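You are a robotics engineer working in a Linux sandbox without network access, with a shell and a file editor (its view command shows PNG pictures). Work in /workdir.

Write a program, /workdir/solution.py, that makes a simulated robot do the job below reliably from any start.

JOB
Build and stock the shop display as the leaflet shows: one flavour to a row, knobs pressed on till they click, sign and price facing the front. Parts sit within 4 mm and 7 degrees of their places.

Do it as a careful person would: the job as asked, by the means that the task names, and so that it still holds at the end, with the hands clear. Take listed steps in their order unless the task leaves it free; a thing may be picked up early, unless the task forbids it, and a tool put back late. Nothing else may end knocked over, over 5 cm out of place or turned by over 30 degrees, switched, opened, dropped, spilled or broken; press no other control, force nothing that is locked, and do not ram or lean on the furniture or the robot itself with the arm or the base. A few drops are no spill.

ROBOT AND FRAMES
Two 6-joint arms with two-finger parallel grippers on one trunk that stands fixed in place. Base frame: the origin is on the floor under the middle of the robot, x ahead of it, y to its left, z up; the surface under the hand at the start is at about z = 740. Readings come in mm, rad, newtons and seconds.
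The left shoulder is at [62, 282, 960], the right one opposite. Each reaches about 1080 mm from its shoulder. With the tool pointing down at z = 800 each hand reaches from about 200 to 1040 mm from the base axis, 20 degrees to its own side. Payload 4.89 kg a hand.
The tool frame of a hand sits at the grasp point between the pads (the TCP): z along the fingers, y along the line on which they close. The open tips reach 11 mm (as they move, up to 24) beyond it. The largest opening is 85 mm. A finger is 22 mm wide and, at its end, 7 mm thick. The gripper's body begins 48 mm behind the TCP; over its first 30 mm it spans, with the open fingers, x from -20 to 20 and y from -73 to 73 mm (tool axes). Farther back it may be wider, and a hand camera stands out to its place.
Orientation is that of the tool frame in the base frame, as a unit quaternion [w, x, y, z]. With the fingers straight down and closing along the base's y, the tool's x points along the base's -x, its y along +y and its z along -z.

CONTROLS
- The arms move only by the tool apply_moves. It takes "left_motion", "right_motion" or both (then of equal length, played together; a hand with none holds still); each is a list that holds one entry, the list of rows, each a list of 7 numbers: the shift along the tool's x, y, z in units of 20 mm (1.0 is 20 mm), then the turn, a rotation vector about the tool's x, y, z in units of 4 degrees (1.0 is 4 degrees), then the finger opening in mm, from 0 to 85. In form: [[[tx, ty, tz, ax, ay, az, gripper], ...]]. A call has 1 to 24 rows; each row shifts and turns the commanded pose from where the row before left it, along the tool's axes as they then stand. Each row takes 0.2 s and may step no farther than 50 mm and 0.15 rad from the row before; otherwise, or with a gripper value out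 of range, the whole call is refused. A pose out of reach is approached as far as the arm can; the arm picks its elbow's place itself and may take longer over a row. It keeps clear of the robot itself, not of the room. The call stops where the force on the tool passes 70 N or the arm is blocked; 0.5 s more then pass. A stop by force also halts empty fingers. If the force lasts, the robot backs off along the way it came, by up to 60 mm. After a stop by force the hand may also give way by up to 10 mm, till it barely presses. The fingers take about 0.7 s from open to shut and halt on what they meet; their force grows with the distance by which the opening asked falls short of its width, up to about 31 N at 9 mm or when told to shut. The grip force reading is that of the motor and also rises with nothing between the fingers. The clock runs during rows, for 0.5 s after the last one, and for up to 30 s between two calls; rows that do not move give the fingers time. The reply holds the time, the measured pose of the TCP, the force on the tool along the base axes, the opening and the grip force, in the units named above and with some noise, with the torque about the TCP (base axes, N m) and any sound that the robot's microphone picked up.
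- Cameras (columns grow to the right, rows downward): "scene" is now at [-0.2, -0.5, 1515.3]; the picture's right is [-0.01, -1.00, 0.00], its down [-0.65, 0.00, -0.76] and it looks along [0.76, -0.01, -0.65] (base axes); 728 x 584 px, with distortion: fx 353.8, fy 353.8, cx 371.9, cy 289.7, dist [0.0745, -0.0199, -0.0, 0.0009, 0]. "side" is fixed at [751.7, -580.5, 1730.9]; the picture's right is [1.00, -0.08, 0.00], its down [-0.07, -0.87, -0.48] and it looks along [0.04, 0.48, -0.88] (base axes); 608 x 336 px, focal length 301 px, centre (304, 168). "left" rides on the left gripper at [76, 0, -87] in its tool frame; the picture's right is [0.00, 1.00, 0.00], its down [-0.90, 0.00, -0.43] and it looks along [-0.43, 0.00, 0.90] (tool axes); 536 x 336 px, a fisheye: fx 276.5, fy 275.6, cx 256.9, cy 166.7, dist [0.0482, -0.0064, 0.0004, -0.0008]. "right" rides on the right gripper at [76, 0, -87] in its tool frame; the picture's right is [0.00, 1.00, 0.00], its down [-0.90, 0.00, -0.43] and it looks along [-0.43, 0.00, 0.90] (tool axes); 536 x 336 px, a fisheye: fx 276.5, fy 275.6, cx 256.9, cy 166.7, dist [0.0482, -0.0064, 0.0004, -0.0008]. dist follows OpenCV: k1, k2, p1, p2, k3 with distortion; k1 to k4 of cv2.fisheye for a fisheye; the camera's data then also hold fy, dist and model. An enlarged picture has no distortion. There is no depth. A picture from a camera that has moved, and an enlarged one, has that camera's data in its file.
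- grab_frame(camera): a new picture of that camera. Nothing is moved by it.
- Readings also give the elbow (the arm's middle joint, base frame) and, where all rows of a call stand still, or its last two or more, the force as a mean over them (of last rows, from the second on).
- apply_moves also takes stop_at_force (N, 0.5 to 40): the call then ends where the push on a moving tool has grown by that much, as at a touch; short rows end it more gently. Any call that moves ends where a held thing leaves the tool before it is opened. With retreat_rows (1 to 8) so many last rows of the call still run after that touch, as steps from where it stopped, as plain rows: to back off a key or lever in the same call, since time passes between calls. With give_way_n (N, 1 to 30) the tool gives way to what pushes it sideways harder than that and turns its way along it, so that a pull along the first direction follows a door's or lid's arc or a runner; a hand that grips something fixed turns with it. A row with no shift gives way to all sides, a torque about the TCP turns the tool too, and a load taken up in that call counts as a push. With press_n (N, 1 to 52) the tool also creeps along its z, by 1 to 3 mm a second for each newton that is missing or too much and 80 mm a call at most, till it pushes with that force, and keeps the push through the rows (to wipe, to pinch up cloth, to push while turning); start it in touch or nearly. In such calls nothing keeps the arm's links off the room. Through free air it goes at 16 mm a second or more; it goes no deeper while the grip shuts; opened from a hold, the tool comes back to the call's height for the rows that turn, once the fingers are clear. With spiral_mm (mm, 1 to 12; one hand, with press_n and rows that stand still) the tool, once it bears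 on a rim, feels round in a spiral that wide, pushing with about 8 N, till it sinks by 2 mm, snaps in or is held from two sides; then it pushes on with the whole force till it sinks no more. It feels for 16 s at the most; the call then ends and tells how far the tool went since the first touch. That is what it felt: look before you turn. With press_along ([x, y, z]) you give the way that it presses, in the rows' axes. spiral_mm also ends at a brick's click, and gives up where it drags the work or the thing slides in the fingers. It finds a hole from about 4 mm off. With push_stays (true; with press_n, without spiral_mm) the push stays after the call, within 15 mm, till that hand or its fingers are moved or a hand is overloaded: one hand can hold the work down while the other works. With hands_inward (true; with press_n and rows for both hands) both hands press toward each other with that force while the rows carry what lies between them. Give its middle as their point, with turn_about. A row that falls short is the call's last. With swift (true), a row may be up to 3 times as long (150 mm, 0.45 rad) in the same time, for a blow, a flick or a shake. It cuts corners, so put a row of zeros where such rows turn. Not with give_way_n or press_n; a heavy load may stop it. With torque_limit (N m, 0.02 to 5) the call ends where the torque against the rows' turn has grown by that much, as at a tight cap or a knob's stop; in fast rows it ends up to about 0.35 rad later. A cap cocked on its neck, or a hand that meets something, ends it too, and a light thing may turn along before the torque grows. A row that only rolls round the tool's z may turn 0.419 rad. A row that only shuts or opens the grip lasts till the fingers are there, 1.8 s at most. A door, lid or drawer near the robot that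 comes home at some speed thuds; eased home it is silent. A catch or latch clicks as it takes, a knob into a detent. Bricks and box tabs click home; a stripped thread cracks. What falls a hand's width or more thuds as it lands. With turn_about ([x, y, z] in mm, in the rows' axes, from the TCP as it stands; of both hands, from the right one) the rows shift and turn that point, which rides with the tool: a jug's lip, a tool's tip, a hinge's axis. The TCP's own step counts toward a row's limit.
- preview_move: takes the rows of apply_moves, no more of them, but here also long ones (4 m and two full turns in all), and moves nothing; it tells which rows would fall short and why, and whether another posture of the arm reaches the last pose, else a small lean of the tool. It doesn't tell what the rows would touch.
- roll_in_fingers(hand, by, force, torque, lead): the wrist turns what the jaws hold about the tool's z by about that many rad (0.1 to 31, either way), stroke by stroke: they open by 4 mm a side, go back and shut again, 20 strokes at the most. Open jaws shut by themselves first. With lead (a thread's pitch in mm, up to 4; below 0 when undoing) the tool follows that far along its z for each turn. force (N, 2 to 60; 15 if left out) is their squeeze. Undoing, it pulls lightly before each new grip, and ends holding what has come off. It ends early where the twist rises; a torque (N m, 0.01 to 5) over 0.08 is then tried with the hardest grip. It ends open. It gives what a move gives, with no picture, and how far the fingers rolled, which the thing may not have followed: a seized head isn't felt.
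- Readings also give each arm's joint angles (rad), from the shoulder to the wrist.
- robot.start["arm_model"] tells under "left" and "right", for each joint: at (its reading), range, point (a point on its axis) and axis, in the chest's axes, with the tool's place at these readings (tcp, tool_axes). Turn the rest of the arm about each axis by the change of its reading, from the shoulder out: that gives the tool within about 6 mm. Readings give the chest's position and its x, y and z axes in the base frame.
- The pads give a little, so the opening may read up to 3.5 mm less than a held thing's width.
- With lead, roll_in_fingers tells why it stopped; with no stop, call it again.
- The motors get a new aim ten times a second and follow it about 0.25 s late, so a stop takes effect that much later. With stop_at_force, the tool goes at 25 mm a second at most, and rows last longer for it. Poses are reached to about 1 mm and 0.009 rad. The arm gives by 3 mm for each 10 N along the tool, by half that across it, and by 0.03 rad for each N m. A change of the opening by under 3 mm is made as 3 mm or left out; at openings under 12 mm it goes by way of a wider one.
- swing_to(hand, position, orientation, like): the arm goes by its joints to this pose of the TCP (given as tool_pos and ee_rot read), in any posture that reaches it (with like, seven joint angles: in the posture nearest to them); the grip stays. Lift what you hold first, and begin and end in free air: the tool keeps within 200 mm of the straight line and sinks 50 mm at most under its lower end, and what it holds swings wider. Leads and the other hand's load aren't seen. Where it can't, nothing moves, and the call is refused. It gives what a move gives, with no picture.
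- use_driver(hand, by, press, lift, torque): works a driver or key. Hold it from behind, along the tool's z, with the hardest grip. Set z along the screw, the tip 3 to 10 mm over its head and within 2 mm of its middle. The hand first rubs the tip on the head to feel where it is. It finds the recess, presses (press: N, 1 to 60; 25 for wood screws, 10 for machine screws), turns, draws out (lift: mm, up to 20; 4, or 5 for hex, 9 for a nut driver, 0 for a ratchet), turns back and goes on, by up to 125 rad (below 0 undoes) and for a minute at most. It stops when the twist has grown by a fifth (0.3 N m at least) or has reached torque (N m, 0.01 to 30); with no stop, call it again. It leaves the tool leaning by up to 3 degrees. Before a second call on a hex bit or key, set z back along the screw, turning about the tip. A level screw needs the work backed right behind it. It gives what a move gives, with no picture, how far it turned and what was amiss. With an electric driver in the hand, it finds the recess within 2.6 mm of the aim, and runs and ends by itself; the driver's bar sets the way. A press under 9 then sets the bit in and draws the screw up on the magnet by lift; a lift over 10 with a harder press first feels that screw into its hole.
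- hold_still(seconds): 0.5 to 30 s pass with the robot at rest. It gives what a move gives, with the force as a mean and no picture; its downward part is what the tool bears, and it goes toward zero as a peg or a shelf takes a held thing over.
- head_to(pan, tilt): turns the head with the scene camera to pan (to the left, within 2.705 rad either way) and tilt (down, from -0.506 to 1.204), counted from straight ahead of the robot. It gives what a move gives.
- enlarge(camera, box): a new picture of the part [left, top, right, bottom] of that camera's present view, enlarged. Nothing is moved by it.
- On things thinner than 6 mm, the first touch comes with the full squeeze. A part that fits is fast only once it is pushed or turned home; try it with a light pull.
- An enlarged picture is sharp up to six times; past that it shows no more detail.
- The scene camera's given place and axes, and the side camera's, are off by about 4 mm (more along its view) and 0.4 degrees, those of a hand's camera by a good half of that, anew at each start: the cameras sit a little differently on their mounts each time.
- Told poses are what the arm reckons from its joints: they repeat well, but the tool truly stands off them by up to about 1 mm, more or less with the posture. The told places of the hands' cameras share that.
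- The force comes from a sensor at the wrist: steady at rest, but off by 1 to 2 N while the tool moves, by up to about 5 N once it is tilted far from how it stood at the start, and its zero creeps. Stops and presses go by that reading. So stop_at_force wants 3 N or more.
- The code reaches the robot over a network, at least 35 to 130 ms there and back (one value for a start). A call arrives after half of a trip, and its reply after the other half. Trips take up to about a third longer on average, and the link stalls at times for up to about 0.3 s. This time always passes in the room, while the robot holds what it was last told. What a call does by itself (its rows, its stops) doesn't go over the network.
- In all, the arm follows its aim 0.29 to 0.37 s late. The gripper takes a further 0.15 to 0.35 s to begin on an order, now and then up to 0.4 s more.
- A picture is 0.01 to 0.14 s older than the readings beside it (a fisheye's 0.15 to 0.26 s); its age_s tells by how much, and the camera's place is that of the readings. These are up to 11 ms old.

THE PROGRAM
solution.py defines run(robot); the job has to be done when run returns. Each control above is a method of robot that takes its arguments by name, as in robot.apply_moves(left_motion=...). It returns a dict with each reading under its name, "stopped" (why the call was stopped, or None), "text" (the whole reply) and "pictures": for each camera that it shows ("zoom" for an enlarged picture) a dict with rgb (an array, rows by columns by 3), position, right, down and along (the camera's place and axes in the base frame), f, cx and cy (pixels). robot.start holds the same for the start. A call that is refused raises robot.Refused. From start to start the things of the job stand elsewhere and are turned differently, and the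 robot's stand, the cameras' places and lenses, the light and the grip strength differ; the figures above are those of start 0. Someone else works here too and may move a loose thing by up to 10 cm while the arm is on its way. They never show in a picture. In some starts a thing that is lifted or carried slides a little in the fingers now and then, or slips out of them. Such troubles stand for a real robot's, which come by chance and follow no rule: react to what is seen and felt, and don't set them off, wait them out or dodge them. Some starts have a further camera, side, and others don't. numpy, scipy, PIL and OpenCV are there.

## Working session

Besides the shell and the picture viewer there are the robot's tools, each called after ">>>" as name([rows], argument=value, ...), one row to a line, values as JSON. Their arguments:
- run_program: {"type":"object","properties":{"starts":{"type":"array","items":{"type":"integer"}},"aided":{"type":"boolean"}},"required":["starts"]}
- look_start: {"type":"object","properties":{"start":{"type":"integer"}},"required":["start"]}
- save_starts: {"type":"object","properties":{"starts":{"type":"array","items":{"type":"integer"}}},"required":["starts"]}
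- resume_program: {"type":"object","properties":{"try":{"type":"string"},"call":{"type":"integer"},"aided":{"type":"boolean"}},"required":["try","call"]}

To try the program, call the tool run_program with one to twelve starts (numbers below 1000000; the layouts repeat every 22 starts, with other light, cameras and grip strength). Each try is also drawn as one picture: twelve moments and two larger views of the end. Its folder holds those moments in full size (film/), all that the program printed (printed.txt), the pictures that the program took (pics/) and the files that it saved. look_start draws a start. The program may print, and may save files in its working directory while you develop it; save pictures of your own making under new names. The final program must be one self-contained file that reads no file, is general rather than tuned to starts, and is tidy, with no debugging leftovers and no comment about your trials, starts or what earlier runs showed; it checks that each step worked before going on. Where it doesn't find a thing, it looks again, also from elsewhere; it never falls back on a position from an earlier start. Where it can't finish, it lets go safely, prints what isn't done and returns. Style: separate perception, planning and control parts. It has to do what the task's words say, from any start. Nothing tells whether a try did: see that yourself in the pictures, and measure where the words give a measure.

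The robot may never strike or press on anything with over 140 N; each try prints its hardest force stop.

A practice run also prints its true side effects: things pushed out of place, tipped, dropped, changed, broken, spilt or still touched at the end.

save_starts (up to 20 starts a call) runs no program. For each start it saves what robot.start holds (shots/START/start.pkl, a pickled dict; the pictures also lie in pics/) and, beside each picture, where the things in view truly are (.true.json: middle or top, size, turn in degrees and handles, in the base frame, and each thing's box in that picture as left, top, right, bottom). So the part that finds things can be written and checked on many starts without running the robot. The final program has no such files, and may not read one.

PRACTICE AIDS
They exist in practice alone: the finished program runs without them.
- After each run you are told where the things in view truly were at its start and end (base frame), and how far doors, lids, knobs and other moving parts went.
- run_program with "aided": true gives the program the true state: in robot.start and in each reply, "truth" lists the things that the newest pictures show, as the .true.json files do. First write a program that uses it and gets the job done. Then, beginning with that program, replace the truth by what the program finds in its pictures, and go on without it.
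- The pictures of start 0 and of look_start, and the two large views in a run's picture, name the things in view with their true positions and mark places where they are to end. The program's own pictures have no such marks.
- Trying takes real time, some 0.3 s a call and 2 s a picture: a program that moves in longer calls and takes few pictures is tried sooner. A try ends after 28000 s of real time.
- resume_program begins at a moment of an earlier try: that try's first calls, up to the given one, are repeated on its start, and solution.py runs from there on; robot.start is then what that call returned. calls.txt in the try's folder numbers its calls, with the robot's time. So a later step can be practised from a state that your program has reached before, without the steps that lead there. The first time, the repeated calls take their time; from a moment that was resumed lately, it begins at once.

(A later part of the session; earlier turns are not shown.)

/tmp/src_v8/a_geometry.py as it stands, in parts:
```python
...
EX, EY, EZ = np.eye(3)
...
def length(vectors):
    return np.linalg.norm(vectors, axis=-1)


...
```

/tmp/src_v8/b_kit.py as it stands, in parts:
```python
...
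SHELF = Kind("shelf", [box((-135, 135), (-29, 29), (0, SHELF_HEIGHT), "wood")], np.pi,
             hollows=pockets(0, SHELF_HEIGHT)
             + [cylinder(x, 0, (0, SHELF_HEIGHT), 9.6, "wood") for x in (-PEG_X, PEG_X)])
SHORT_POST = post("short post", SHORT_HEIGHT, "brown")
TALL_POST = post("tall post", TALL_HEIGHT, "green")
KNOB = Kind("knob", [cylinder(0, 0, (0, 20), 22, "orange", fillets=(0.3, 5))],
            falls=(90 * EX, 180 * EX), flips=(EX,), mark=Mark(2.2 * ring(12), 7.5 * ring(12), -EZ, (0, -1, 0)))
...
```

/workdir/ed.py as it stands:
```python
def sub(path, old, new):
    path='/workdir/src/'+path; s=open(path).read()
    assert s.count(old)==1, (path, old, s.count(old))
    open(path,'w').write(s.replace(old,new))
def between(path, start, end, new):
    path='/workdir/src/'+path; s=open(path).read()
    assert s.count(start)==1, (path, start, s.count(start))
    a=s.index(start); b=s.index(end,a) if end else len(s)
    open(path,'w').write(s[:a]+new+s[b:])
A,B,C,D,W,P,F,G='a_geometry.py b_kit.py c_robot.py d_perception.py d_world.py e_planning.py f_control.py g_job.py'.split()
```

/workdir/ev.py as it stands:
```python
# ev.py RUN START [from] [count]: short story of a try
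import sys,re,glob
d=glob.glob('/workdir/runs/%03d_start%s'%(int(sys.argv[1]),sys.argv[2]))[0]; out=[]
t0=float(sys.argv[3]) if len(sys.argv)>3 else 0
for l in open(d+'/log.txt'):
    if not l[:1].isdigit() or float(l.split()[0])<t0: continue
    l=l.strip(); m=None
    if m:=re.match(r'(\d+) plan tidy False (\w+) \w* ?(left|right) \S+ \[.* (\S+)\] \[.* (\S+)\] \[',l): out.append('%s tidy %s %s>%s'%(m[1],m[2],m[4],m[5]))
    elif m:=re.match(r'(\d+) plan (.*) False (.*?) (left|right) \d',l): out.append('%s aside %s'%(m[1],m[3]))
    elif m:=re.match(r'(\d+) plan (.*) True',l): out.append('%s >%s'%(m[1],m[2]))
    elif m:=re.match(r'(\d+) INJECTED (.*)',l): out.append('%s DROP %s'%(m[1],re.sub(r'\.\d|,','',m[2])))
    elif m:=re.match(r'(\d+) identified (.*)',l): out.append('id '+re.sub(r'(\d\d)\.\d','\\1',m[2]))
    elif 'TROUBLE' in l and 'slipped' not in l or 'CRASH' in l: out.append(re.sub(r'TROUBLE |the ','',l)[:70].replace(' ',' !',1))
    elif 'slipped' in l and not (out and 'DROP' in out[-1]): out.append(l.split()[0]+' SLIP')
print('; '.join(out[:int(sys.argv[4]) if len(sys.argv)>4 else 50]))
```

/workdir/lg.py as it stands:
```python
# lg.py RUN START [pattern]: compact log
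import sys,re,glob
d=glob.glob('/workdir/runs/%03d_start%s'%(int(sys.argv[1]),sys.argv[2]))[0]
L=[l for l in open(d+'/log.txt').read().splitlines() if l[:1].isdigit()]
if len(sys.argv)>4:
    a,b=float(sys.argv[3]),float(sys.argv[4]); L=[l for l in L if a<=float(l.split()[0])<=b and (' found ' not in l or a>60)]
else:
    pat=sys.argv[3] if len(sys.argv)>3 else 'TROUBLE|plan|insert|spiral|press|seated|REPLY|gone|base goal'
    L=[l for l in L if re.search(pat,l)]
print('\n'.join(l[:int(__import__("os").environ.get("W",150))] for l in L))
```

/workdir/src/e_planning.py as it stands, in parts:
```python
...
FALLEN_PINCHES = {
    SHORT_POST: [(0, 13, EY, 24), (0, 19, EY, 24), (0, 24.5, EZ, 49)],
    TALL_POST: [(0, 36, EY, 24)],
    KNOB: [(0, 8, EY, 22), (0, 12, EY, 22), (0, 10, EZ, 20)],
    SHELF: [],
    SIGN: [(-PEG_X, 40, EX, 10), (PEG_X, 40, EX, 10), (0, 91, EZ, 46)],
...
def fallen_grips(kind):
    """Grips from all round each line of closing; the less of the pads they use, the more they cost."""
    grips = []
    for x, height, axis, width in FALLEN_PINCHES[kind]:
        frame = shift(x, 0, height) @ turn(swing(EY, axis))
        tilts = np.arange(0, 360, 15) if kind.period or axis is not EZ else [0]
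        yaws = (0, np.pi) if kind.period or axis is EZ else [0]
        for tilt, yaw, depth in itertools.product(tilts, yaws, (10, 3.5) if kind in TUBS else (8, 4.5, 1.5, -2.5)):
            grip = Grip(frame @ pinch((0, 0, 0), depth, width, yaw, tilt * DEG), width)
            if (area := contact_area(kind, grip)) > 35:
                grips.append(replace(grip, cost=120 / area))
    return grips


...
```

```bash
cd /workdir && python3 - <<'E'
from ed import *
between(P,'    SHORT_POST: [(0, 13, EY, 24)','    SHELF: [],','''    SHORT_POST: [(0, height, EY, 24) for height in (3, 13, 19, 26)] + [(0, 24.5, EZ, 49)],
    TALL_POST: [(0, height, EY, 24) for height in (14, 36, 56)],
    KNOB: [(0, height, EY, 22) for height in (2, 8, 12, 17)] + [(0, 10, EZ, 20)],
''')
sub(P,'''                grips.append(replace(grip, cost=120 / area))''','''                grips.append(replace(grip, cost=120 / area + length((x, 0, height) - kind.middle) / 40))''')
E
(time python3 -m exp.fallsim tall,short,price 10) > /tmp/f1.txt 2>&1 &
(time python3 -m exp.fallsim knob,yellow,brown,header 10) > /tmp/f2.txt 2>&1; wait; cat /tmp/f1.txt /tmp/f2.txt
```

```text
tall post [90  0  0] 51s u u lu lu u lu lu blu u blu
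short post [90  0  0] 37s lu lu u lu lu u u lu u u
price block [90  0  0] 26s lu u u u u lu u u u u
price block [-90   0   0] 29s u lu u u lu lu u lu u lu
price block [ 0 90  0] 32s u u u lu u u u u u u
price block [  0 -90   0] 23s u u lu u u u u u u u
price block [180   0   0] 50s lu lu lu lu lu lu lu lu lu lu

real	4m9.430s
user	4m5.054s
sys	0m1.585s
knob [90  0  0] 41s u u lu u u u u lu lu FAIL( s4 [148. -30.] [0.9 0.4] h0)
knob [180   0   0] 129s lu lu FAIL( s9 [-111.   49.] [-0.  0.] h20) lu llu llu lu FAIL( s1 [138.  92.] [ 0. -0.] h0) lu lu
yellow tub [86  0  0] 30s lu lu lu u u u u u u u
yellow tub [180   0   0] 46s lu FAIL( s7 [-94.  50.] [0. 0.] h20) lu lu lu lu lu lu lu lu
brown tub [86  0  0] 29s u u lu u u u lu u u u
brown tub [180   0   0] 81s lu lu lu lu lu lu lu lu lu lu
header sign [94  0  0] 63s lu u lu lu FAIL( s0 [ 69. 134.] [0.5 0.9] h0) lu u u u lu
header sign [-94   0   0] 61s lu u u u lu u u u lu u

real	8m0.611s
user	9m12.296s
sys	0m5.713s
```

```bash
cd /workdir && python3 ev.py 28 248 900 70; echo; python3 ev.py 28 256 200 30
```

```text
925 >price block; 973 >header sign; 1079 tidy brown 1.0>1.0; 1112 >left brown tub; 1198 tidy brown 1.0>1.0; 1231 >left brown tub; 1309 tidy brown 1.0>1.0; 1342 >left brown tub

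274 !base has moved; 276 !base is not where it was; 306 >left tall post; 367 aside header sign; 406 >right tall post; 444 >left short post; 478 >right short post; 515 >middle shelf; 555 >top shelf; 599 >left knob; 655 >right knob; 691 >right yellow tub; 731 >middle yellow tub; 783 >left yellow tub; 818 >right red tub; 861 >middle red tub; 896 >left red tub; 935 >right brown tub; 969 >middle brown tub; 1006 >left brown tub; 1042 >price block; 1078 >header sign; 1101 SLIP; id header sign up 1.00 [743 -437 797]; 1121 >header sign
```

```bash
cd /workdir && python3 lg.py 28 248 1000 1135 | cut -c1-190 | grep -v "settle\|pic" | head -120; python3 lg.py 28 256 240 300 | cut -c1-190 | head -60
```

```text
1002 display [1.4 1.7 -0.0] 0.91 4255
1002   seat tall post 0.95 44 [-0.2 -0.1 -0.0 -0.0 -0.0 -0.0]
1002   seat tall post 0.98 43 [-0.6 -0.2 -0.1 0.1 -0.1 0.0]
1002   fit header sign 0.95 432 [-0.6 -0.1 0.3 -0.2 0.0 -0.1]
1013 display [-0.0 -0.3 -0.0] 0.90 4165
1013   seat tall post 0.91 32 [0.0 -0.1 0.0 -0.1 0.0 -0.0]
1013   seat tall post 0.94 31 [0.1 -0.0 -0.0 0.1 -0.0 -0.0]
1013   fit header sign 0.94 434 [-0.5 0.0 0.3 0.0 0.1 -0.1]
1024 insert header sign True 0.11 [-0.5 0.5 1.7]
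1027 display [0.2 -0.1 -0.0] 0.91 4196
1027   fit header sign 0.94 495 [0.4 0.2 -0.0 -0.0 0.0 0.2]
1027 seated header sign 0.83 0.12 [0.8 0.1 -0.1]
1047 display [-0.4 -0.2 -0.0] 0.87 7618
1047   fit yellow tub 0.97 203 [0.2 0.1 -0.7 0.1 0.0 -0.0]
1047 seated right yellow tub 1.01 0.06 [0.5 0.4 -0.8]
1047   fit yellow tub 0.99 209 [-0.3 0.4 -0.9 0.2 -0.0 -0.0]
1047 seated middle yellow tub 1.61 0.23 [0.2 1.3 -1.0]
1047   fit yellow tub 0.92 203 [-0.2 0.0 -0.8 -0.1 0.0 0.0]
1047 seated left yellow tub 1.24 0.12 [0.3 0.9 -0.8]
1047   fit red tub 0.98 278 [-0.0 -0.2 -0.5 0.1 0.0 0.0]
1047 seated right red tub 0.87 0.04 [0.6 -0.1 -0.6]
1047   fit red tub 0.99 275 [0.0 0.1 -0.7 0.1 0.0 0.0]
1047 seated middle red tub 1.37 0.11 [1.1 0.4 -0.7]
1047   fit red tub 0.93 293 [-0.5 0.2 -1.2 0.0 -0.1 -0.0]
1047 seated left red tub 1.69 0.06 [0.6 1.1 -1.1]
1047   fit brown tub 0.89 261 [0.1 -0.1 -1.0 0.0 0.1 0.0]
1047 seated right brown tub 1.36 0.11 [-0.4 -0.5 -1.1]
1047   fit brown tub 0.71 267 [-0.2 -0.0 -0.7 -0.0 -0.0 -0.0]
1047   fit brown tub 0.78 266 [4.4 -0.0 -2.6 0.0 -6.0 0.0]
1047   fit brown tub 0.78 260 [4.0 1.3 -2.7 1.8 -5.6 -0.0]
1047   fit brown tub 0.76 267 [4.7 0.2 -2.3 0.2 -6.3 0.1]
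1047   fit brown tub 0.78 274 [4.8 1.8 -2.0 2.3 -6.3 -0.1]
1047   fit brown tub 0.78 257 [1.9 0.1 -2.3 0.2 -2.8 0.0]
1047   fit brown tub 0.63 269 [-4.3 1.0 0.6 1.4 4.0 0.0]
1047   fit brown tub 0.79 258 [4.2 1.3 -2.6 1.7 -5.8 0.1]
1060   fit brown tub 0.84 267 [-0.2 -0.0 -0.5 -0.0 -0.0 -0.0]
1060 seated middle brown tub 0.63 0.08 [0.0 -0.2 -0.6]
1060   fit brown tub 0.81 278 [-0.2 0.2 -0.3 0.1 -0.0 0.0]
1060   fit brown tub 0.84 277 [-0.4 2.5 -1.2 3.0 0.0 0.1]
1060   fit brown tub 0.84 274 [-0.7 2.5 -1.2 2.9 0.4 0.1]
1060   fit brown tub 0.83 275 [-0.3 2.5 -1.0 2.9 0.0 0.1]
1060   fit brown tub 0.83 275 [0.4 2.8 -1.1 3.3 -1.0 0.0]
1060   fit brown tub 0.85 266 [-1.4 1.9 -0.6 2.3 1.4 0.1]
1060   fit brown tub 0.80 283 [-2.5 -3.2 -0.4 -4.0 2.6 -0.0]
1060   fit brown tub 0.83 281 [1.7 0.2 -1.1 0.1 -2.5 -0.0]
1079   fit brown tub 0.73 266 [-0.1 -1.1 3.2 0.1 -0.1 0.0]
1079   fit brown tub 0.67 276 [1.5 -1.4 5.5 0.2 -2.5 0.0]
1079   fit brown tub 0.63 273 [1.5 -1.3 5.5 0.3 -2.5 0.0]
1079   fit brown tub 0.65 273 [1.6 -1.4 5.6 0.3 -2.7 -0.0]
1079   fit brown tub 0.65 273 [1.8 -1.4 5.6 0.2 -2.9 -0.1]
1079   fit brown tub 0.66 297 [-2.2 5.8 6.1 9.3 2.4 -0.1]
1079   fit brown tub 0.71 293 [1.8 -3.7 5.7 -2.8 -2.8 0.2]
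1079   fit brown tub 0.66 322 [5.8 -2.7 6.4 -1.5 -8.0 0.0]
1079 seated left brown tub 3.77 0.05 [-0.9 -1.9 3.1]
1079   fit price block 0.98 167 [-0.5 -0.2 0.6 -0.0 -0.1 -0.1]
1079 side price block [6.8 -1.0 6.7 -2.2] [4.3 -1.0 -5.0 0.3]
1079 seated price block 1.08 0.21 [-1.1 -0.2 0.1]
1079   fit header sign 0.86 657 [-0.1 0.1 -0.3 -0.1 0.1 0.1]
1079 side header sign [4.4 3.4] [0.3 0.3]
1079 seated header sign 0.93 0.23 [0.7 0.2 -0.3]
1079 seated left brown tub 3.77 0.05 [-0.9 -1.9 3.1]
1079 plan tidy False brown tub left 1.95 [-0.0 0.0 1.0] [0.0 0.0 1.0] [820.7 197.7 740.0]
1094 gripped brown tub 51.10 [0.2 0.4 0.6]
1101   fit brown tub 0.16 188 [-0.5 1.4 -0.6 0.2 -0.3 0.0]
1101   fit brown tub 0.97 182 [2.2 1.3 -4.0 0.1 -0.5 0.0]
1112 plan left brown tub True brown tub left 2.11 [-29.2 0.0 -7.9]
1122 gripped brown tub 51.10 [-0.0 -0.3 0.6]
1129 display [0.1 -0.4 0.0] 0.85 615
1129   fit brown tub 0.91 181 [-0.2 0.4 -0.5 0.1 -0.2 0.0]
243 pic 101 left
243   fit price block 1.00 98 [1.2 -0.9 -0.2 -0.1 0.3 -0.2]
245 settle 0 [-0.5 -0.4 0.2]
254 pic 107 left
254 base goal [760.3 -67.9] -90.24
260 adrift [2.2 -2.0 1.3] [-0.2 -0.3 -0.3]
266 pic 111 right
266 display [0.1 -0.5 -0.0] 0.99 280
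266 not seen tall post [1038.9 -301.7] 0.00 0.00
268 settle 0 [-0.3 0.6 0.1]
272 adrift [-2.9 -0.5 -1.3] [0.1 0.3 0.2]
272 pic 114 right
272 display [0.3 -0.7 0.0] 0.41 153
274 pic 116 right
274 display [2.2 -0.8 -0.0] 0.21 244
274 not seen tall post [1038.9 -301.7] 0.00 0.00
274 TROUBLE the base has moved 
274 base goal [760.4 -68.4] -90.20
276 pic 118 right
276 display [1.9 -2.0 -0.0] 0.22 243
276 not seen tall post [1038.9 -301.7] 0.00 0.00
276 TROUBLE the base is not where it was 
283 adrift [2.9 1.1 2.3] [0.0 0.0 0.3]
283 pic 121 scene
283 pic 122 scene
283 pic 123 scene
283 display [-0.1 0.4 0.0] 0.89 568
283 base goal [761.0 -79.9] -89.31
291 pic 125 right
291 display [0.1 -0.4 -0.0] 0.99 247
291 not seen red tub [974.0 125.7] 0.00 0.00
291 not seen short post [867.3 -268.9] 0.00 0.00
292 settle 0 [-0.7 -0.0 -0.0]
296 pic 128 right
296 display [0.1 -0.3 0.0] 1.00 151
296 not seen short post [867.3 -268.9] 0.00 0.00
297 settle 1 [-0.6 0.3 -0.2]
299 gripped base 20.80 [-0.4 0.0 -0.3]
```

```bash
cd /workdir && python3 lg.py 28 248 1030 1080 | grep pic; cat sv.py
```

```text
1034 pic 541 scene
1042 pic 544 right
1047 pic 546 right
1055 pic 548 right
1060 pic 550 right
1074 pic 554 left
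1079 pic 556 left
# sv.py RUN START n[:m][e|r] ...   picture n with the things as known at picture m (default n); e: edges, r: raw
import os; os.path.exists("/workdir/pics/m.png") and os.remove("/workdir/pics/m.png")
from dev import *
r,s=int(sys.argv[1]),sys.argv[2]; S=snaps_upto(r,s,3000); ims=[]; H=int(os.environ.get('H',500)); C=int(os.environ.get('C',3))
for a in sys.argv[3:]:
    mode=a[-1] if a[-1] in 'er' else ''; a=a.rstrip('er').split(':'); v=snap_view(S[int(a[0])]); W=snap_world(S[int(a[-1])])
    vis=[t for t in W.things if (t.middle()-v.eye)@v.pose[:3,2]>30 and t.kind is not LEAFLET]
    im=v.rgb.copy() if mode=='r' else draw_edges(v,vis,W.things) if mode=='e' else draw(v,vis)
    cv2.putText(im,a[0],(5,22),0,.8,(255,255,0),2); ims.append(im)
show(ims,C,H)
```

```bash
cd /workdir && H=620 C=2 python3 sv.py 28 248 550r 550e 556r 556e
```

```text
(no output)
```

View /workdir/pics/m.png

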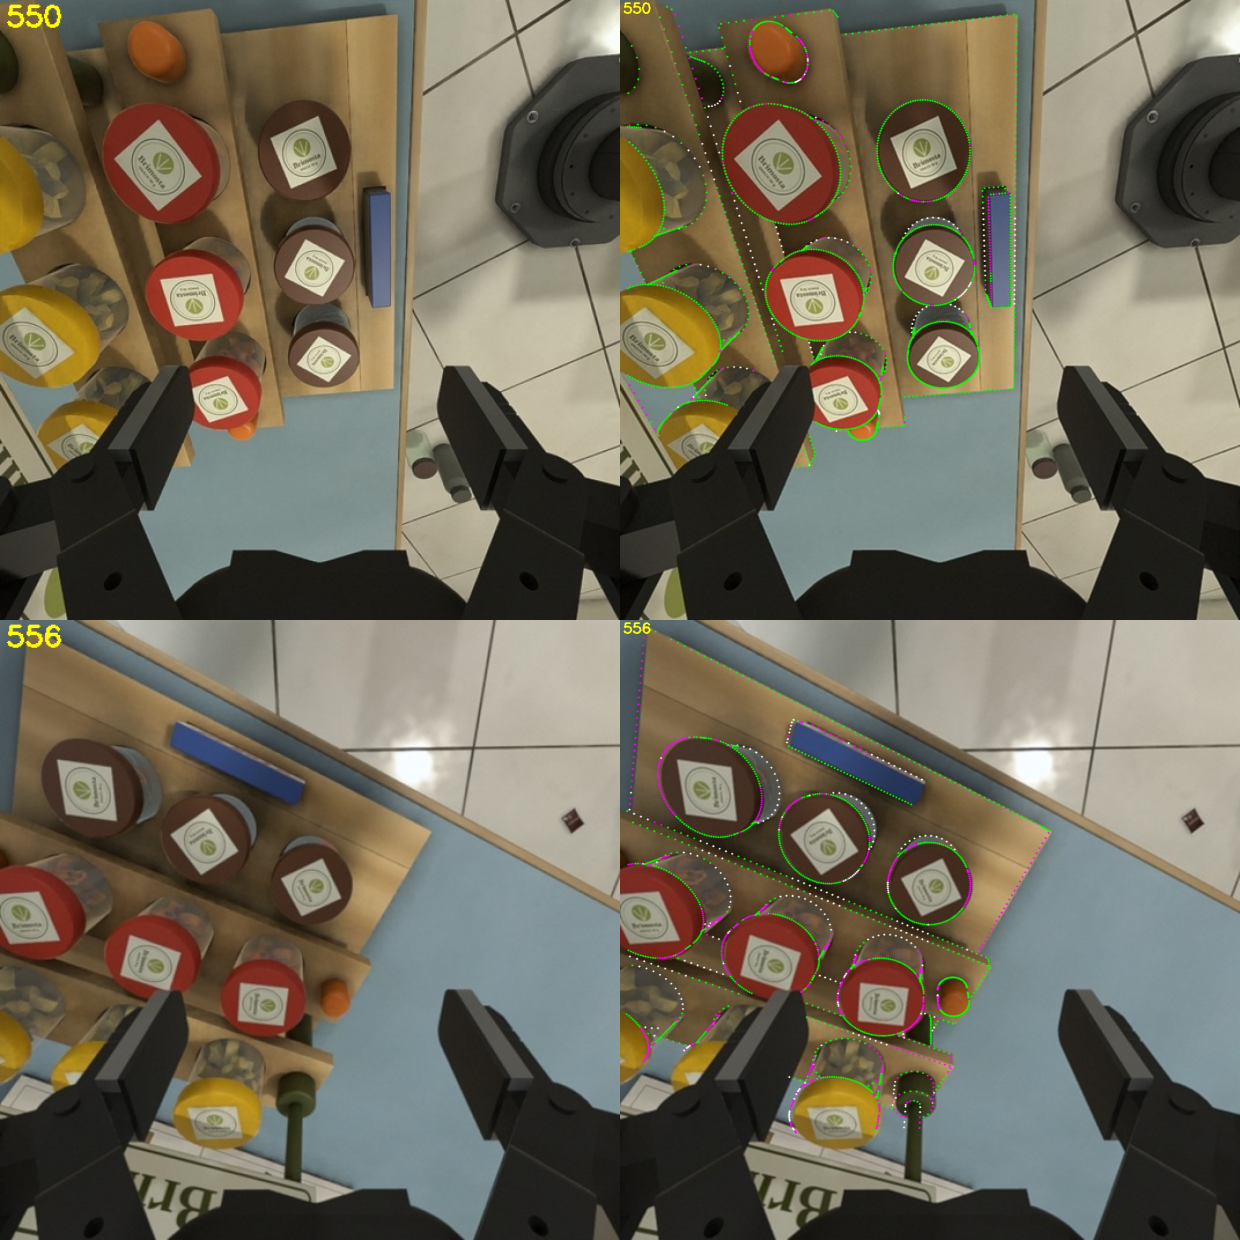

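```bash
cd /workdir && cat src/d_perception.py | sed -n 1,300p
```

```text
# ======================================================================================
# Perception: colours
# ======================================================================================

# Logs of red over green, of blue over green and of brightness, each relative to the table.
PALETTE = {"table": (0.0, 0.0, -0.1), "white": (0.15, -0.15, 0.2), "print": (0.13, -0.45, 0.1),
           "wood": (0.31, -0.41, -0.05), "yellow": (0.35, -1.15, 0.0), "orange": (0.71, -0.85, -0.15),
           "red": (1.02, -0.23, -0.35), "brown": (0.48, -0.38, -0.7), "green": (0.11, -0.51, -0.88),
           "blue": (-0.15, 0.37, -0.55), "black": (0.16, -0.12, -0.9)}
SHADED = {"white": "table", "orange": "brown", "red": "brown", "brown": "black", "green": "black", "blue": "black"}
COLOUR_SPREAD = np.array([0.06, 0.1, 0.35], np.float32)


def colour_features(rgb):
    red, green, blue = np.moveaxis(cv2.GaussianBlur(rgb.astype(np.float32), (0, 0), 0.7) + 8, -1, 0)
    return np.log(np.stack([red / green, blue / green, red + green + blue], -1))


def table_tone(features, known=None):
    """The table's colour in a picture: near a known tone or, for a start, that of the bluest large patch."""
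    pixels = features[::3, ::3].reshape(-1, 3)
    if known is None:
        lit = pixels[pixels[:, 2] > np.median(pixels[:, 2]) - 0.4]
        known = np.median(lit[np.argsort(lit[:, 0] - lit[:, 1])[:len(lit) // 6]], 0)
    alike = (length((pixels - known)[:, :2]) < 0.06) & (pixels[:, 2] > known[2] - 0.7)
    return np.median(pixels[alike], 0) if alike.mean() > 0.08 else known


class View:
    """A picture without distortion, with the camera's pose and the solids in the way."""

    def __init__(self, camera, rgb, pose, focal, centre, blockers=(), tone=None):
        self.camera, self.rgb, self.pose = camera, rgb, pose
        self.focal, self.centre = focal, np.asarray(centre, float)
        self.blockers = blockers
        self.features = colour_features(rgb)
        self.tone = table_tone(self.features, tone)

    @property
    def eye(self):
        return self.pose[:3, 3]

    @cached_property
    def chances(self):
        """For each colour of the palette, how likely each pixel is to have it."""
        relative = (self.features - self.tone) / COLOUR_SPREAD
        fits = {}
        for name, colour in PALETTE.items():
            gap = relative - np.float32(colour) / COLOUR_SPREAD
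            fits[name] = (1 + np.einsum("ijk,ijk->ij", gap, gap) / 4) ** -4
        total = sum(fits.values())
        return {name: fit / total for name, fit in fits.items()}

    @cached_property
    def smooth(self):
        return cv2.GaussianBlur(self.rgb.astype(np.float32), (0, 0), 0.8)

    def chance(self, colours, leniency=0.0):
        """How likely each pixel is to have one of the colours or, leniently, their shaded look."""
        shades = {SHADED.get(colour, colour) for colour in colours} - set(colours) if leniency else ()
        return (sum(self.chances[colour] for colour in colours)
                + leniency * sum(self.chances[shade] for shade in shades))

    def project(self, points):
        local = (points - self.eye) @ self.pose[:3, :3]
        return local[..., :2] * self.focal / np.maximum(local[..., 2:], 1.0) + self.centre

    def rays(self, pixels):
        return np.c_[(pixels - self.centre) / self.focal, np.ones(len(pixels))] @ self.pose[:3, :3].T

    def on_level(self, pixels, height):
        rays = self.rays(pixels)
        return self.eye + rays * (height - self.eye[2]) / np.minimum(rays[:, 2:], -0.05)

    def shows(self, pixels, margin=0):
        height, width = self.rgb.shape[:2]
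        return np.all((pixels >= margin) & (pixels < np.array([width, height]) - 1 - margin), -1)

    def hull(self, *point_sets):
        """Mask of the pixels inside the outline of any of the sets of points."""
        mask = np.zeros(self.rgb.shape[:2], np.uint8)
        for points in point_sets:
            if ((points - self.eye) @ self.pose[:3, 2]).min() > 5:
                cv2.fillConvexPoly(mask, cv2.convexHull(np.round(self.project(points)).astype(np.int32)), 1)
        return mask > 0

    def outline(self, solids, grow=0.0):
        return self.hull(*[solid.grown(grow).corners() for solid in solids])

    def accounted_for(self, thing):
        """Mask of the pixels where a thing is expected and its colours show."""
        kind = thing.kind
        mask = self.outline(thing.solids(), 2.5)
        if mask.any() and not kind.contents:
            colours = {colour for solid in (kind.solids[0], *kind.labels) for colour in solid.colours}
            mask &= (self.chance(colours, 0.5) > 0.25) | self.outline(thing.solids()[1:] * (kind is not LEAFLET), 1.5)
        return mask


def stitch(views):
    """One view from several enlargements of the same camera's present view."""
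    focal = min(view.focal for view in views)
    spans = [(np.array([[0, 0], view.rgb.shape[1::-1]]) - view.centre) * focal / view.focal for view in views]
    low, high = np.min(spans, (0, 1)), np.max(spans, (0, 1))
    size = tuple(int(side) for side in high - low)
    canvas = np.zeros(size[::-1] + (3,), np.uint8)
    for view in views:
        scale = focal / view.focal
        warp = np.c_[np.eye(2) * scale, -low - view.centre * scale]
        cv2.warpAffine(view.rgb, warp, size, canvas, cv2.INTER_LINEAR, cv2.BORDER_TRANSPARENT)
    first = views[0]
    return View(first.camera, canvas, first.pose, focal, -low, first.blockers, first.tone)


def find_table(view):
    """Corners of the table top, from the largest patch of its colour."""
    mask = (view.chances["table"] > 0.6) & ~view.outline(view.blockers, 15)
    mask = cv2.morphologyEx(mask.astype(np.uint8), cv2.MORPH_OPEN, np.ones((5, 5), np.uint8))
    contour = max(cv2.findContours(mask, cv2.RETR_EXTERNAL, cv2.CHAIN_APPROX_NONE)[0], key=cv2.contourArea)
    points = view.on_level(contour[:, 0], TABLE)[:, :2]
    return cv2.boxPoints(cv2.minAreaRect(points.astype(np.float32))).astype(float)


def inside_by(polygon, points):
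    """How far each point lies inside a convex polygon."""
    sides = unit(np.roll(polygon, -1, 0) - polygon)
    normals = np.c_[-sides[:, 1], sides[:, 0]]
    normals *= np.sign(dot(normals, polygon.mean(0) - polygon))[:, None]
    return (points[..., :2] @ normals.T - dot(normals, polygon)).min(-1)


# ======================================================================================
# Perception: finding parts by their colours
# ======================================================================================

def surface_samples(solid, count, random):
    """Points spread over a solid's faces, a little in from their edges, and their normals."""
    half = solid.half
    inner = np.maximum(half - 1.5 - max(solid.fillets) / 2, 0.5 * half)
    areas = np.array([half[1] * half[2], half[0] * half[2], half[0] * half[1]])
    axes = random.choice(3, count, p=areas / areas.sum())
    normals = np.eye(3)[axes] * random.choice((-1, 1), (count, 1))
    points = random.uniform(-1, 1, (count, 3))
    if solid.round:
        outward = unit(random.normal(size=(count, 3)) * (1, 1, 0))
        points[:, :2] = outward[:, :2] * np.sqrt(random.uniform(size=(count, 1)))
        normals = np.where(axes[:, None] < 2, outward, normals)
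        points[axes < 2, :2] = 0
    else:
        points *= 1 - np.abs(normals)
    points = np.where(np.abs(normals) == 1, 0, points) * inner + normals * half
    return transform(solid.pose, points), normals @ solid.pose[:3, :3].T


def palettes_of(kind):
    return sorted({solid.colours for solid in (*kind.solids, *kind.labels, *kind.contents) if solid.colours})


@lru_cache(maxsize=None)
def pattern_of(kind, upright):
    """Points on a kind's surface with their normals, and the palette to expect at each."""
    random = np.random.default_rng(0)
    coloured = [solid for solid in (*kind.solids, *(() if upright else kind.contents)) if solid.colours]
    shares = np.array([np.sqrt(solid.half @ np.roll(solid.half, 1)) for solid in coloured])
    palettes, rows = palettes_of(kind), []
    for solid, share in zip(coloured, shares / shares.sum()):
        points, normals = surface_samples(solid, int(500 * share), random)
        layers = np.full(len(points), palettes.index(solid.colours))
        for label in kind.labels:
            layers[label.distance(points) < 0.05] = palettes.index(label.colours)
        neighbours = coloured if solid in kind.contents else kind.solids
        exposed = [other.distance(points) > 0.5 for other in neighbours if other is not solid]
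        sunk = points - normals * (1 - np.abs(normals[:, 2:])) * min(2.0, 0.25 * solid.half.min())
        rows.append(np.c_[sunk, normals, layers][np.all(exposed + [layers >= 0], 0)])
    rows = random.permutation(np.vstack(rows))
    return rows[:, :3], rows[:, 3:6], rows[:, 6].astype(int)


@dataclass
class Match:
    """A pose, how well the colours bear it out (-1 to 1), and the share of the thing in view."""
    pose: np.ndarray
    score: float
    share: float

    @property
    def good(self):
        return self.share > 0.4 and self.score > max(0.25, 0.42 * self.share)


class Matcher:
    """Rates poses of one kind by the colours in a view, but for covered pixels and places behind screens."""

    def __init__(self, view, kind, covered, screens=()):
        self.view, self.kind, self.screens = view, kind, screens
        unknown = covered | (view.rgb.max(-1) == 0)
        votes = [np.where(unknown, 0, 2 * view.chance(colours, 0.35) - 1) for colours in palettes_of(kind)]
        self.votes = np.pad(np.array(votes, np.float32), ((0, 0), (1, 1), (1, 1)))
        self.main_colour = (view.chance(kind.solids[0].colours) > 0.6) & ~unknown

    def rate(self, poses, count=None):
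        """For each pose: votes for it less those against, votes cast, and votes possible."""
        points, normals, layers = (part[:count] for part in pattern_of(self.kind, poses[0, 2, 2] > 0.8))
        points, normals = transform(poses, points), normals @ np.swapaxes(poses[:, :3, :3], 1, 2)
        weights = np.maximum(dot(normals, unit(self.view.eye - points)) - 0.1, 0)
        limits = np.array(self.votes.shape[:0:-1]) - 1
        pixels = np.clip(self.view.project(points) + 1.5, 0, limits).astype(int)
        votes = self.votes[layers, pixels[..., 1], pixels[..., 0]]
        return dot(weights, votes), dot(weights, votes != 0), weights.sum(1) + 1e-6

    def promising(self, points, radius):
        """Whether enough of the kind's main colour shows around each point."""
        sums = cv2.integral(self.main_colour.astype(np.uint8))
        scale = self.view.focal / length(points - self.view.eye)
        pixels, limits = self.view.project(points), self.main_colour.shape[::-1]
        (left, top), (right, bottom) = (np.clip(pixels + side * radius * scale[:, None], 0, limits).astype(int).T
                                        for side in (-1, 1))
        found = sums[bottom, right] + sums[top, left] - sums[top, right] - sums[bottom, left]
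        return found / scale ** 2 > 0.5 * np.prod(np.sort(self.kind.solids[0].half)[::2])

    def best_of(self, spots, rest, keep):
        """The best few rows of x, y and yaw, sifted with more and more of the pattern."""
        for count in (16, 60, None):
            scores = np.concatenate([self.rate(resting(part, rest), count)[0]
                                     for part in np.array_split(spots, len(spots) // 20000 + 1)])
            order = np.argsort(-scores)[:max(len(spots) // 12, 150) if count else keep]
            spots = spots[order]
        return spots

    def polish(self, spot, rest, step, yaw_step):
        for scale in (1, 1, 0.5, 0.5, 0.25, 0.25):
            offsets = lattice((-step, 0, step), (-step, 0, step), np.unique((-yaw_step, 0, yaw_step)))
            spots = spot + offsets * scale
            scores = self.rate(resting(spots, rest))[0]
            spot = spots[scores > scores.max() - 0.3].mean(0)
        return spot

    def search(self, region, rest=np.eye(4)):
        """The best match with its middle inside a convex region."""
        size = np.ptp(transform(rest, self.kind.corners), axis=0)
        period = self.kind.period if rest[2, 2] ** 2 > 0.9 else 2 * np.pi
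        step = np.clip(np.sqrt(size[0] * size[1]) / 9, 4, 16)
        yaw_step = min(1.6 * step / size[:2].max(), 0.3) if period else 0
        xs, ys = (np.arange(low, high, step) for low, high in zip(region.min(0), region.max(0)))
        places = lattice(xs, ys)
        middles = np.c_[places, np.full(len(places), TABLE + transform(rest, self.kind.middle)[2])]
        worthwhile = self.promising(middles, 0.6 * size.max()) | bool(self.kind.contents and rest[2, 2] < -0.5)
        places = places[(inside_by(region, places) > 0) & worthwhile & ~hidden(self.screens, self.view.eye, middles, 8.0)]
        if not len(places):
            return Match(None, -1.0, 0.0)
        yaws = np.arange(0, period, yaw_step) if period else np.zeros(1)
        spots = np.c_[np.repeat(places, len(yaws), 0), np.tile(yaws, len(places))]
        spots = self.best_of(spots, rest, 5)
        if period > np.pi:
            spots = np.vstack([spots, spots + (0, 0, np.pi)])
        poses = resting(np.array([self.polish(spot, rest, step / 2, yaw_step / 2) for spot in spots]), rest)
        return self.judge(poses[np.argmax(self.rate(poses)[0])])

    def near(self, pose):
        """The best match within a few mm of a pose."""
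        rest = rest_of(pose)
        spot = self.polish(np.r_[pose[:2, 3], 0], rest, 3.0, 4 / self.kind.size.max() if self.kind.period else 0.0)
        return self.judge(resting(spot[None], rest)[0])

    def judge(self, pose):
        net, cast, possible = np.ravel(self.rate(pose[None]))
        return Match(pose, net / possible, cast / possible)


def mark_shows(views, thing):
    """Up to 1 where the views show a thing's mark where its pose has it, down to -1 where they don't."""
    mark, total = thing.kind.mark, 0.0
    for view in views if mark else ():
        marked, plain = (sample(view.smooth, view.project(transform(thing.pose, points))[None])[0].mean(0) + 4
                         for points in (mark.points, mark.plain))
        total += mark.facing(thing.pose, view.eye) * np.clip(10 * np.log(marked / plain) @ mark.contrast - 1, -1, 1)
    return total / len(views)


def appearance(matchers, pose):
    """How well the colours in several views bear out a pose, from -1 to 1; one half where nothing of it shows."""
    matches = [matcher.judge(pose) for matcher in matchers]
    return (sum(match.score for match in matches) + 0.1) / (sum(match.share for match in matches) + 0.2)


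def tumble(matchers, pose):
    """The pose near a given one, at any height and tilt, that the colours in several views bear out best."""
    random, middle = np.random.default_rng(0), matchers[0].kind.middle
    doubt = np.r_[np.full(3, 7.0), np.full(3, min(0.3, 22 / matchers[0].kind.size.max()))]
    for scale in (1, 0.8, 0.6, 0.4, 0.25):
        steps = random.normal(size=(300, 6)) * doubt * scale
        frame = make_pose(transform(pose, middle))
        poses = frame @ small_motion(np.vstack([np.zeros(6), steps])) @ inverse(frame) @ pose
        rates = np.array([matcher.rate(poses, 150) for matcher in matchers])
        best = np.argsort(-(rates[:, 0] / rates[:, 2]).sum(0)[1:])[:15]
        pose = frame @ small_motion(steps[best].mean(0)) @ inverse(frame) @ pose
    return pose
```

```bash
cd /workdir && cat src/d_perception.py | sed -n 300,512p
```

```text
# ======================================================================================
# Perception: exact poses from edges
# ======================================================================================

SWELL_DOUBT = 0.6  # pixels by which blur may make all outlines look larger or smaller


def edge_rows(solid, step):
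    """Points along a solid's edges, each edge being a tube as thick as its fillet.

    A row holds the point on the tube's axis, the tangent, the normals of the two faces
    that meet there, the tube's radius and the widths of the two faces.
    """
    half, rows = solid.half, []

    def add(points, tangents, first, second, radius, widths=(1e3, 1e3)):
        rows.append(np.column_stack((*np.broadcast_arrays(points, tangents, first, second),
                                     np.tile((radius, *widths), (len(points), 1)))))

    if solid.round:
        outward = ring(max(12, int(2 * np.pi * half[0] / step)))
        for end, fillet in zip((-EZ, EZ), solid.fillets):
            add(outward * (half[0] - fillet) + end * (half[2] - fillet), np.cross(EZ, outward),
                outward, end, fillet)
        axis = spread(half[2] - max(solid.fillets) - 1, step)[:, None] * EZ
        for tangent in (EZ, -EZ):
            add(axis, tangent, 0.0, 0.0, half[0])
    else:
        fillet = solid.fillets[0]
        for axis in range(3):
            tangent, across, up = np.roll(np.eye(3), -axis, 0)
            along = spread(half[axis] - 1.5, step)[:, None] * tangent
            for first, second in itertools.product((across, -across), (up, -up)):
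                add(along + (first + second) * (half - fillet), tangent, first, second, fillet,
                    (2 * half @ up, 2 * half @ across))
    rows = np.vstack(rows)
    rows[:, 3:12] = (rows[:, 3:12].reshape(-1, 3) @ solid.pose[:3, :3].T).reshape(-1, 9)
    rows[:, :3] = transform(solid.pose, rows[:, :3])
    return rows


@lru_cache(maxsize=None)
def edges_of(kind):
    """Edge rows of a kind: for each solid, and for the rim of each hollow."""
    step = np.clip(kind.size.max() / 40, 0.8, 4)
    flush = tuple(label.colours[0] for label in kind.labels if label.half[0] == kind.solids[0].half[0])
    groups = [(edge_rows(solid, step), solid.colours + flush * (solid is kind.solids[0]), False)
              for solid in kind.solids]
    for hollow in kind.hollows:
        rows = edge_rows(hollow, step)
        on_top = np.maximum(rows[:, 8], rows[:, 11]) > 0.9
        groups.append((rows[on_top], hollow.colours, True))
    return groups


def visible_edges(rows, rim, eye):
    """Edge points seen from the eye, their normals across the line of sight, and which are outlines."""
    points, tangents, first, second = rows[:, :12].reshape(-1, 4, 3).transpose(1, 0, 2)
    toward = unit(eye - points)
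    normals = unit(np.cross(tangents, toward))
    mantle = length(first) < 0.5
    facing = np.stack([dot(first, toward), dot(second, toward)])
    if rim:
        sides = np.where(first[:, 2:] > 0.9, second, first)
        return points, -normals * np.sign(dot(normals, sides))[:, None], toward[:, 2] > 0.2, np.zeros_like(mantle)
    crease = facing.min(0) > 0.1
    outline = mantle | (facing.prod(0) < 0)
    lit = np.where((facing[0] > facing[1])[:, None], first, second)
    normals *= np.where(mantle | (dot(normals, np.where(crease[:, None], lit, first + second)) > 0), 1, -1)[:, None]
    sine = np.where(mantle, rows[:, 12] / length(np.cross(eye - points, tangents)), 0)[:, None]
    normals = normals * np.sqrt(1 - np.minimum(sine, 1) ** 2) + np.cross(normals, tangents) * sine
    bulge = np.where(crease[:, None], unit(first + second), normals)
    end_on = (np.abs(dot(tangents, toward)) > 0.985) | (sine[:, 0] > 0.8)
    apparent = facing * rows[:, 13:].T
    sliver = np.any((apparent > 0.7) & (apparent < 3.5), 0)  # its two edges could be mistaken for each other
    usable = (outline | (crease & (rows[:, 12] < 1.2))) & ~end_on & ~sliver
    return points + bulge * rows[:, 12:13], normals, usable, outline


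def sample(image, pixels):
    return cv2.remap(image, pixels.astype(np.float32), None, cv2.INTER_LINEAR, borderMode=cv2.BORDER_REPLICATE)


def seek_edges(view, points, normals, outline, colours, rim, reach):
    """How far along its normal each edge point is seen, in mm, the size of a pixel, and a weight."""
    pixels = view.project(points)
    across = view.project(points + 0.1 * normals) - pixels
    sideways = view.project(points + 0.1 * np.cross(normals, unit(points - view.eye))) - pixels
    direction = unit(sideways)[:, ::-1] * (1, -1)
    direction *= np.sign(dot(direction, across))[:, None]
    pixel_size = 0.1 / dot(direction, across)
    step = np.maximum(reach / pixel_size, 2.5) / 16
    steps = np.arange(-17, 18)
    line = pixels[:, None] + (step[:, None] * steps)[..., None] * direction[:, None]
    nudge = (np.maximum(step, 0.8)[:, None] * direction)[:, None]
    change = sample(view.smooth, line + nudge) - sample(view.smooth, line - nudge)
    contrast = np.maximum(-change.sum(-1) / 1.7, 0) if rim else length(change)
    merit = np.sqrt(contrast) * (1 - 0.6 * (steps / 17) ** 2)
    if colours:
        chance, aside = view.chance(colours, 0.6), (2.5 * direction)[:, None]
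        within, beyond = sample(chance, line - aside), sample(chance, line + aside)
        merit *= (0.1 + within) * np.where(outline[:, None], 1 - 0.6 * beyond, 0.3 + 0.7 * beyond)
    peaks = (contrast[:, 1:-1] >= contrast[:, :-2]) & (contrast[:, 1:-1] > contrast[:, 2:])
    merit = merit[:, 1:-1] * peaks
    best, index = merit.argmax(1) + 1, np.arange(len(points))
    before, peak, after = (contrast[index, best + k] for k in (-1, 0, 1))
    between = np.clip(0.5 * (after - before) / np.maximum(2 * peak - before - after, 1e-6), -0.5, 0.5)
    weight = np.clip(merit.max(1) / 2.5 - 0.3, 0, 1)
    return (steps[best] + between) * step * pixel_size, pixel_size, weight


def measure_edges(view, thing, others, reach):
    """Rows of point, normal, offset, pixel size and weight for a thing's edges that are in view."""
    eye, found = transform(inverse(thing.pose), view.eye), []
    for part, (rows, _, rim) in enumerate(edges_of(thing.kind)):
        points, normals, usable, outline = visible_edges(rows, rim, eye)
        siblings = [solid for k, solid in enumerate(thing.kind.solids) if solid.colours and k != part]
        siblings += thing.kind.contents * (part == 0 and not thing.upright)
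        usable &= ~hidden(siblings, eye, points + 1.5 * unit(eye - points), -0.3)
        points, normals = transform(thing.pose, points), normals @ thing.pose[:3, :3].T
        usable &= view.shows(view.project(points), 5)
        found.append(np.c_[points, normals, outline, np.full(len(points), part)][usable])
    found = np.vstack(found)
    probes = found[:, :3] + 1.5 * unit(view.eye - found[:, :3])
    found = found[~(hidden(others, view.eye, probes, 0.3) | hidden(view.blockers, view.eye, probes, 1.0))]
    result = [np.zeros((0, 10))]
    for part, (_, colours, rim) in enumerate(edges_of(thing.kind)):
        rows = found[found[:, 7] == part]
        if len(rows):
            seen = seek_edges(view, rows[:, :3], rows[:, 3:6], rows[:, 6] > 0, colours, rim, reach)
            result.append(np.column_stack((rows[:, :6],) + seen + (rows[:, 7],)))
    return np.vstack(result)


def sensitivity(frame, points, normals):
    """How far each point moves along its normal with a small motion of a frame."""
    points, normals = transform(inverse(frame), points), normals @ frame[:3, :3]
    return np.c_[normals, np.cross(points, normals)]


@dataclass(eq=False)
class Unknown:
    """Things that move as one, and how far they may be off along and about a frame's axes."""
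    things: list
    frame: np.ndarray
    doubt: tuple
    agreement: float = 0.0
    count: int = 0

    @property
    def borne_out(self):
        return self.count >= 20 and self.agreement > 0.45

    def move(self, step):
        motion = self.frame @ small_motion(step) @ inverse(self.frame)
        for thing in self.things:
            thing.pose = motion @ thing.pose
        self.frame = motion @ self.frame


def fit_edges(views, unknowns, things, reach=5.0, cameras=None):
    """Moves the unknowns till their edges lie on those in the views.

    The things are all that may stand in the way.  cameras gives, by name, the doubt in
    the mounting of each camera that is to be fitted as well.
    """
    cameras = cameras or {}
    doubts = np.r_[np.ravel([unknown.doubt for unknown in unknowns] + list(cameras.values())), SWELL_DOUBT]
    columns = {key: slice(6 * k, 6 * k + 6) for k, key in enumerate(list(unknowns) + list(cameras))}
    total = np.zeros(len(doubts))
    for reach in np.maximum(reach * np.array([1, 0.8, 0.55, 0.35, 0.22, 0.15, 0.15]), 0.7):
        blocks = []
        for unknown in unknowns:
            agreeing = []
            for view in views:
                rows = np.vstack([measure_edges(view, thing, opaque_solids(things, thing), reach)
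                                  for thing in unknown.things])
                offsets, pixel_sizes, weights = rows[:, 6:9].T
                slopes = np.zeros((len(rows), len(doubts)))
                slopes[:, columns[unknown]] = sensitivity(unknown.frame, rows[:, :3], rows[:, 3:6])
                if view.camera in cameras:
                    slopes[:, columns[view.camera]] = -sensitivity(view.pose, rows[:, :3], rows[:, 3:6])
                slopes[:, -1] = pixel_sizes
                noise = np.hypot(0.4 * pixel_sizes, 0.12)
                trust = weights / noise ** 2 * min(1.0, 40 / max(weights.sum(), 1))
                blocks.append(np.c_[slopes, offsets, trust, np.maximum(1.5 * noise, 0.2 * reach)])
                agreeing.append((np.abs(offsets) < 3 * noise) & (weights > 0.2))
            agreeing = np.concatenate(agreeing)
            unknown.count, unknown.agreement = len(agreeing), agreeing.sum() / max(len(agreeing), 1)
        step = robust_step(np.vstack(blocks), doubts, total)
        total[:-1] += step[:-1]
        for unknown in unknowns:
            unknown.move(step[columns[unknown]])
        for view in views:
            if view.camera in cameras:
                view.pose = view.pose @ small_motion(step[columns[view.camera]])


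def opaque_solids(things, but):
    return [solid for thing in things if thing is not but for solid in thing.solids() if solid.colours]


def robust_step(rows, doubts, so_far):
    """Least squares step for rows of slopes, offset, trust and scale, with outliers played down."""
    slopes, (offsets, trust, scales) = rows[:, :-3], rows[:, -3:].T
    step = np.zeros(len(doubts))
    for widening in (4, 2, 1, 1):
        weights = trust / (1 + ((offsets - slopes @ step) / (widening * scales)) ** 2)
        step = np.linalg.solve(slopes.T @ (slopes * weights[:, None]) + np.diag(doubts ** -2.0),
                               slopes.T @ (weights * offsets) - so_far / doubts ** 2)
    return step
```

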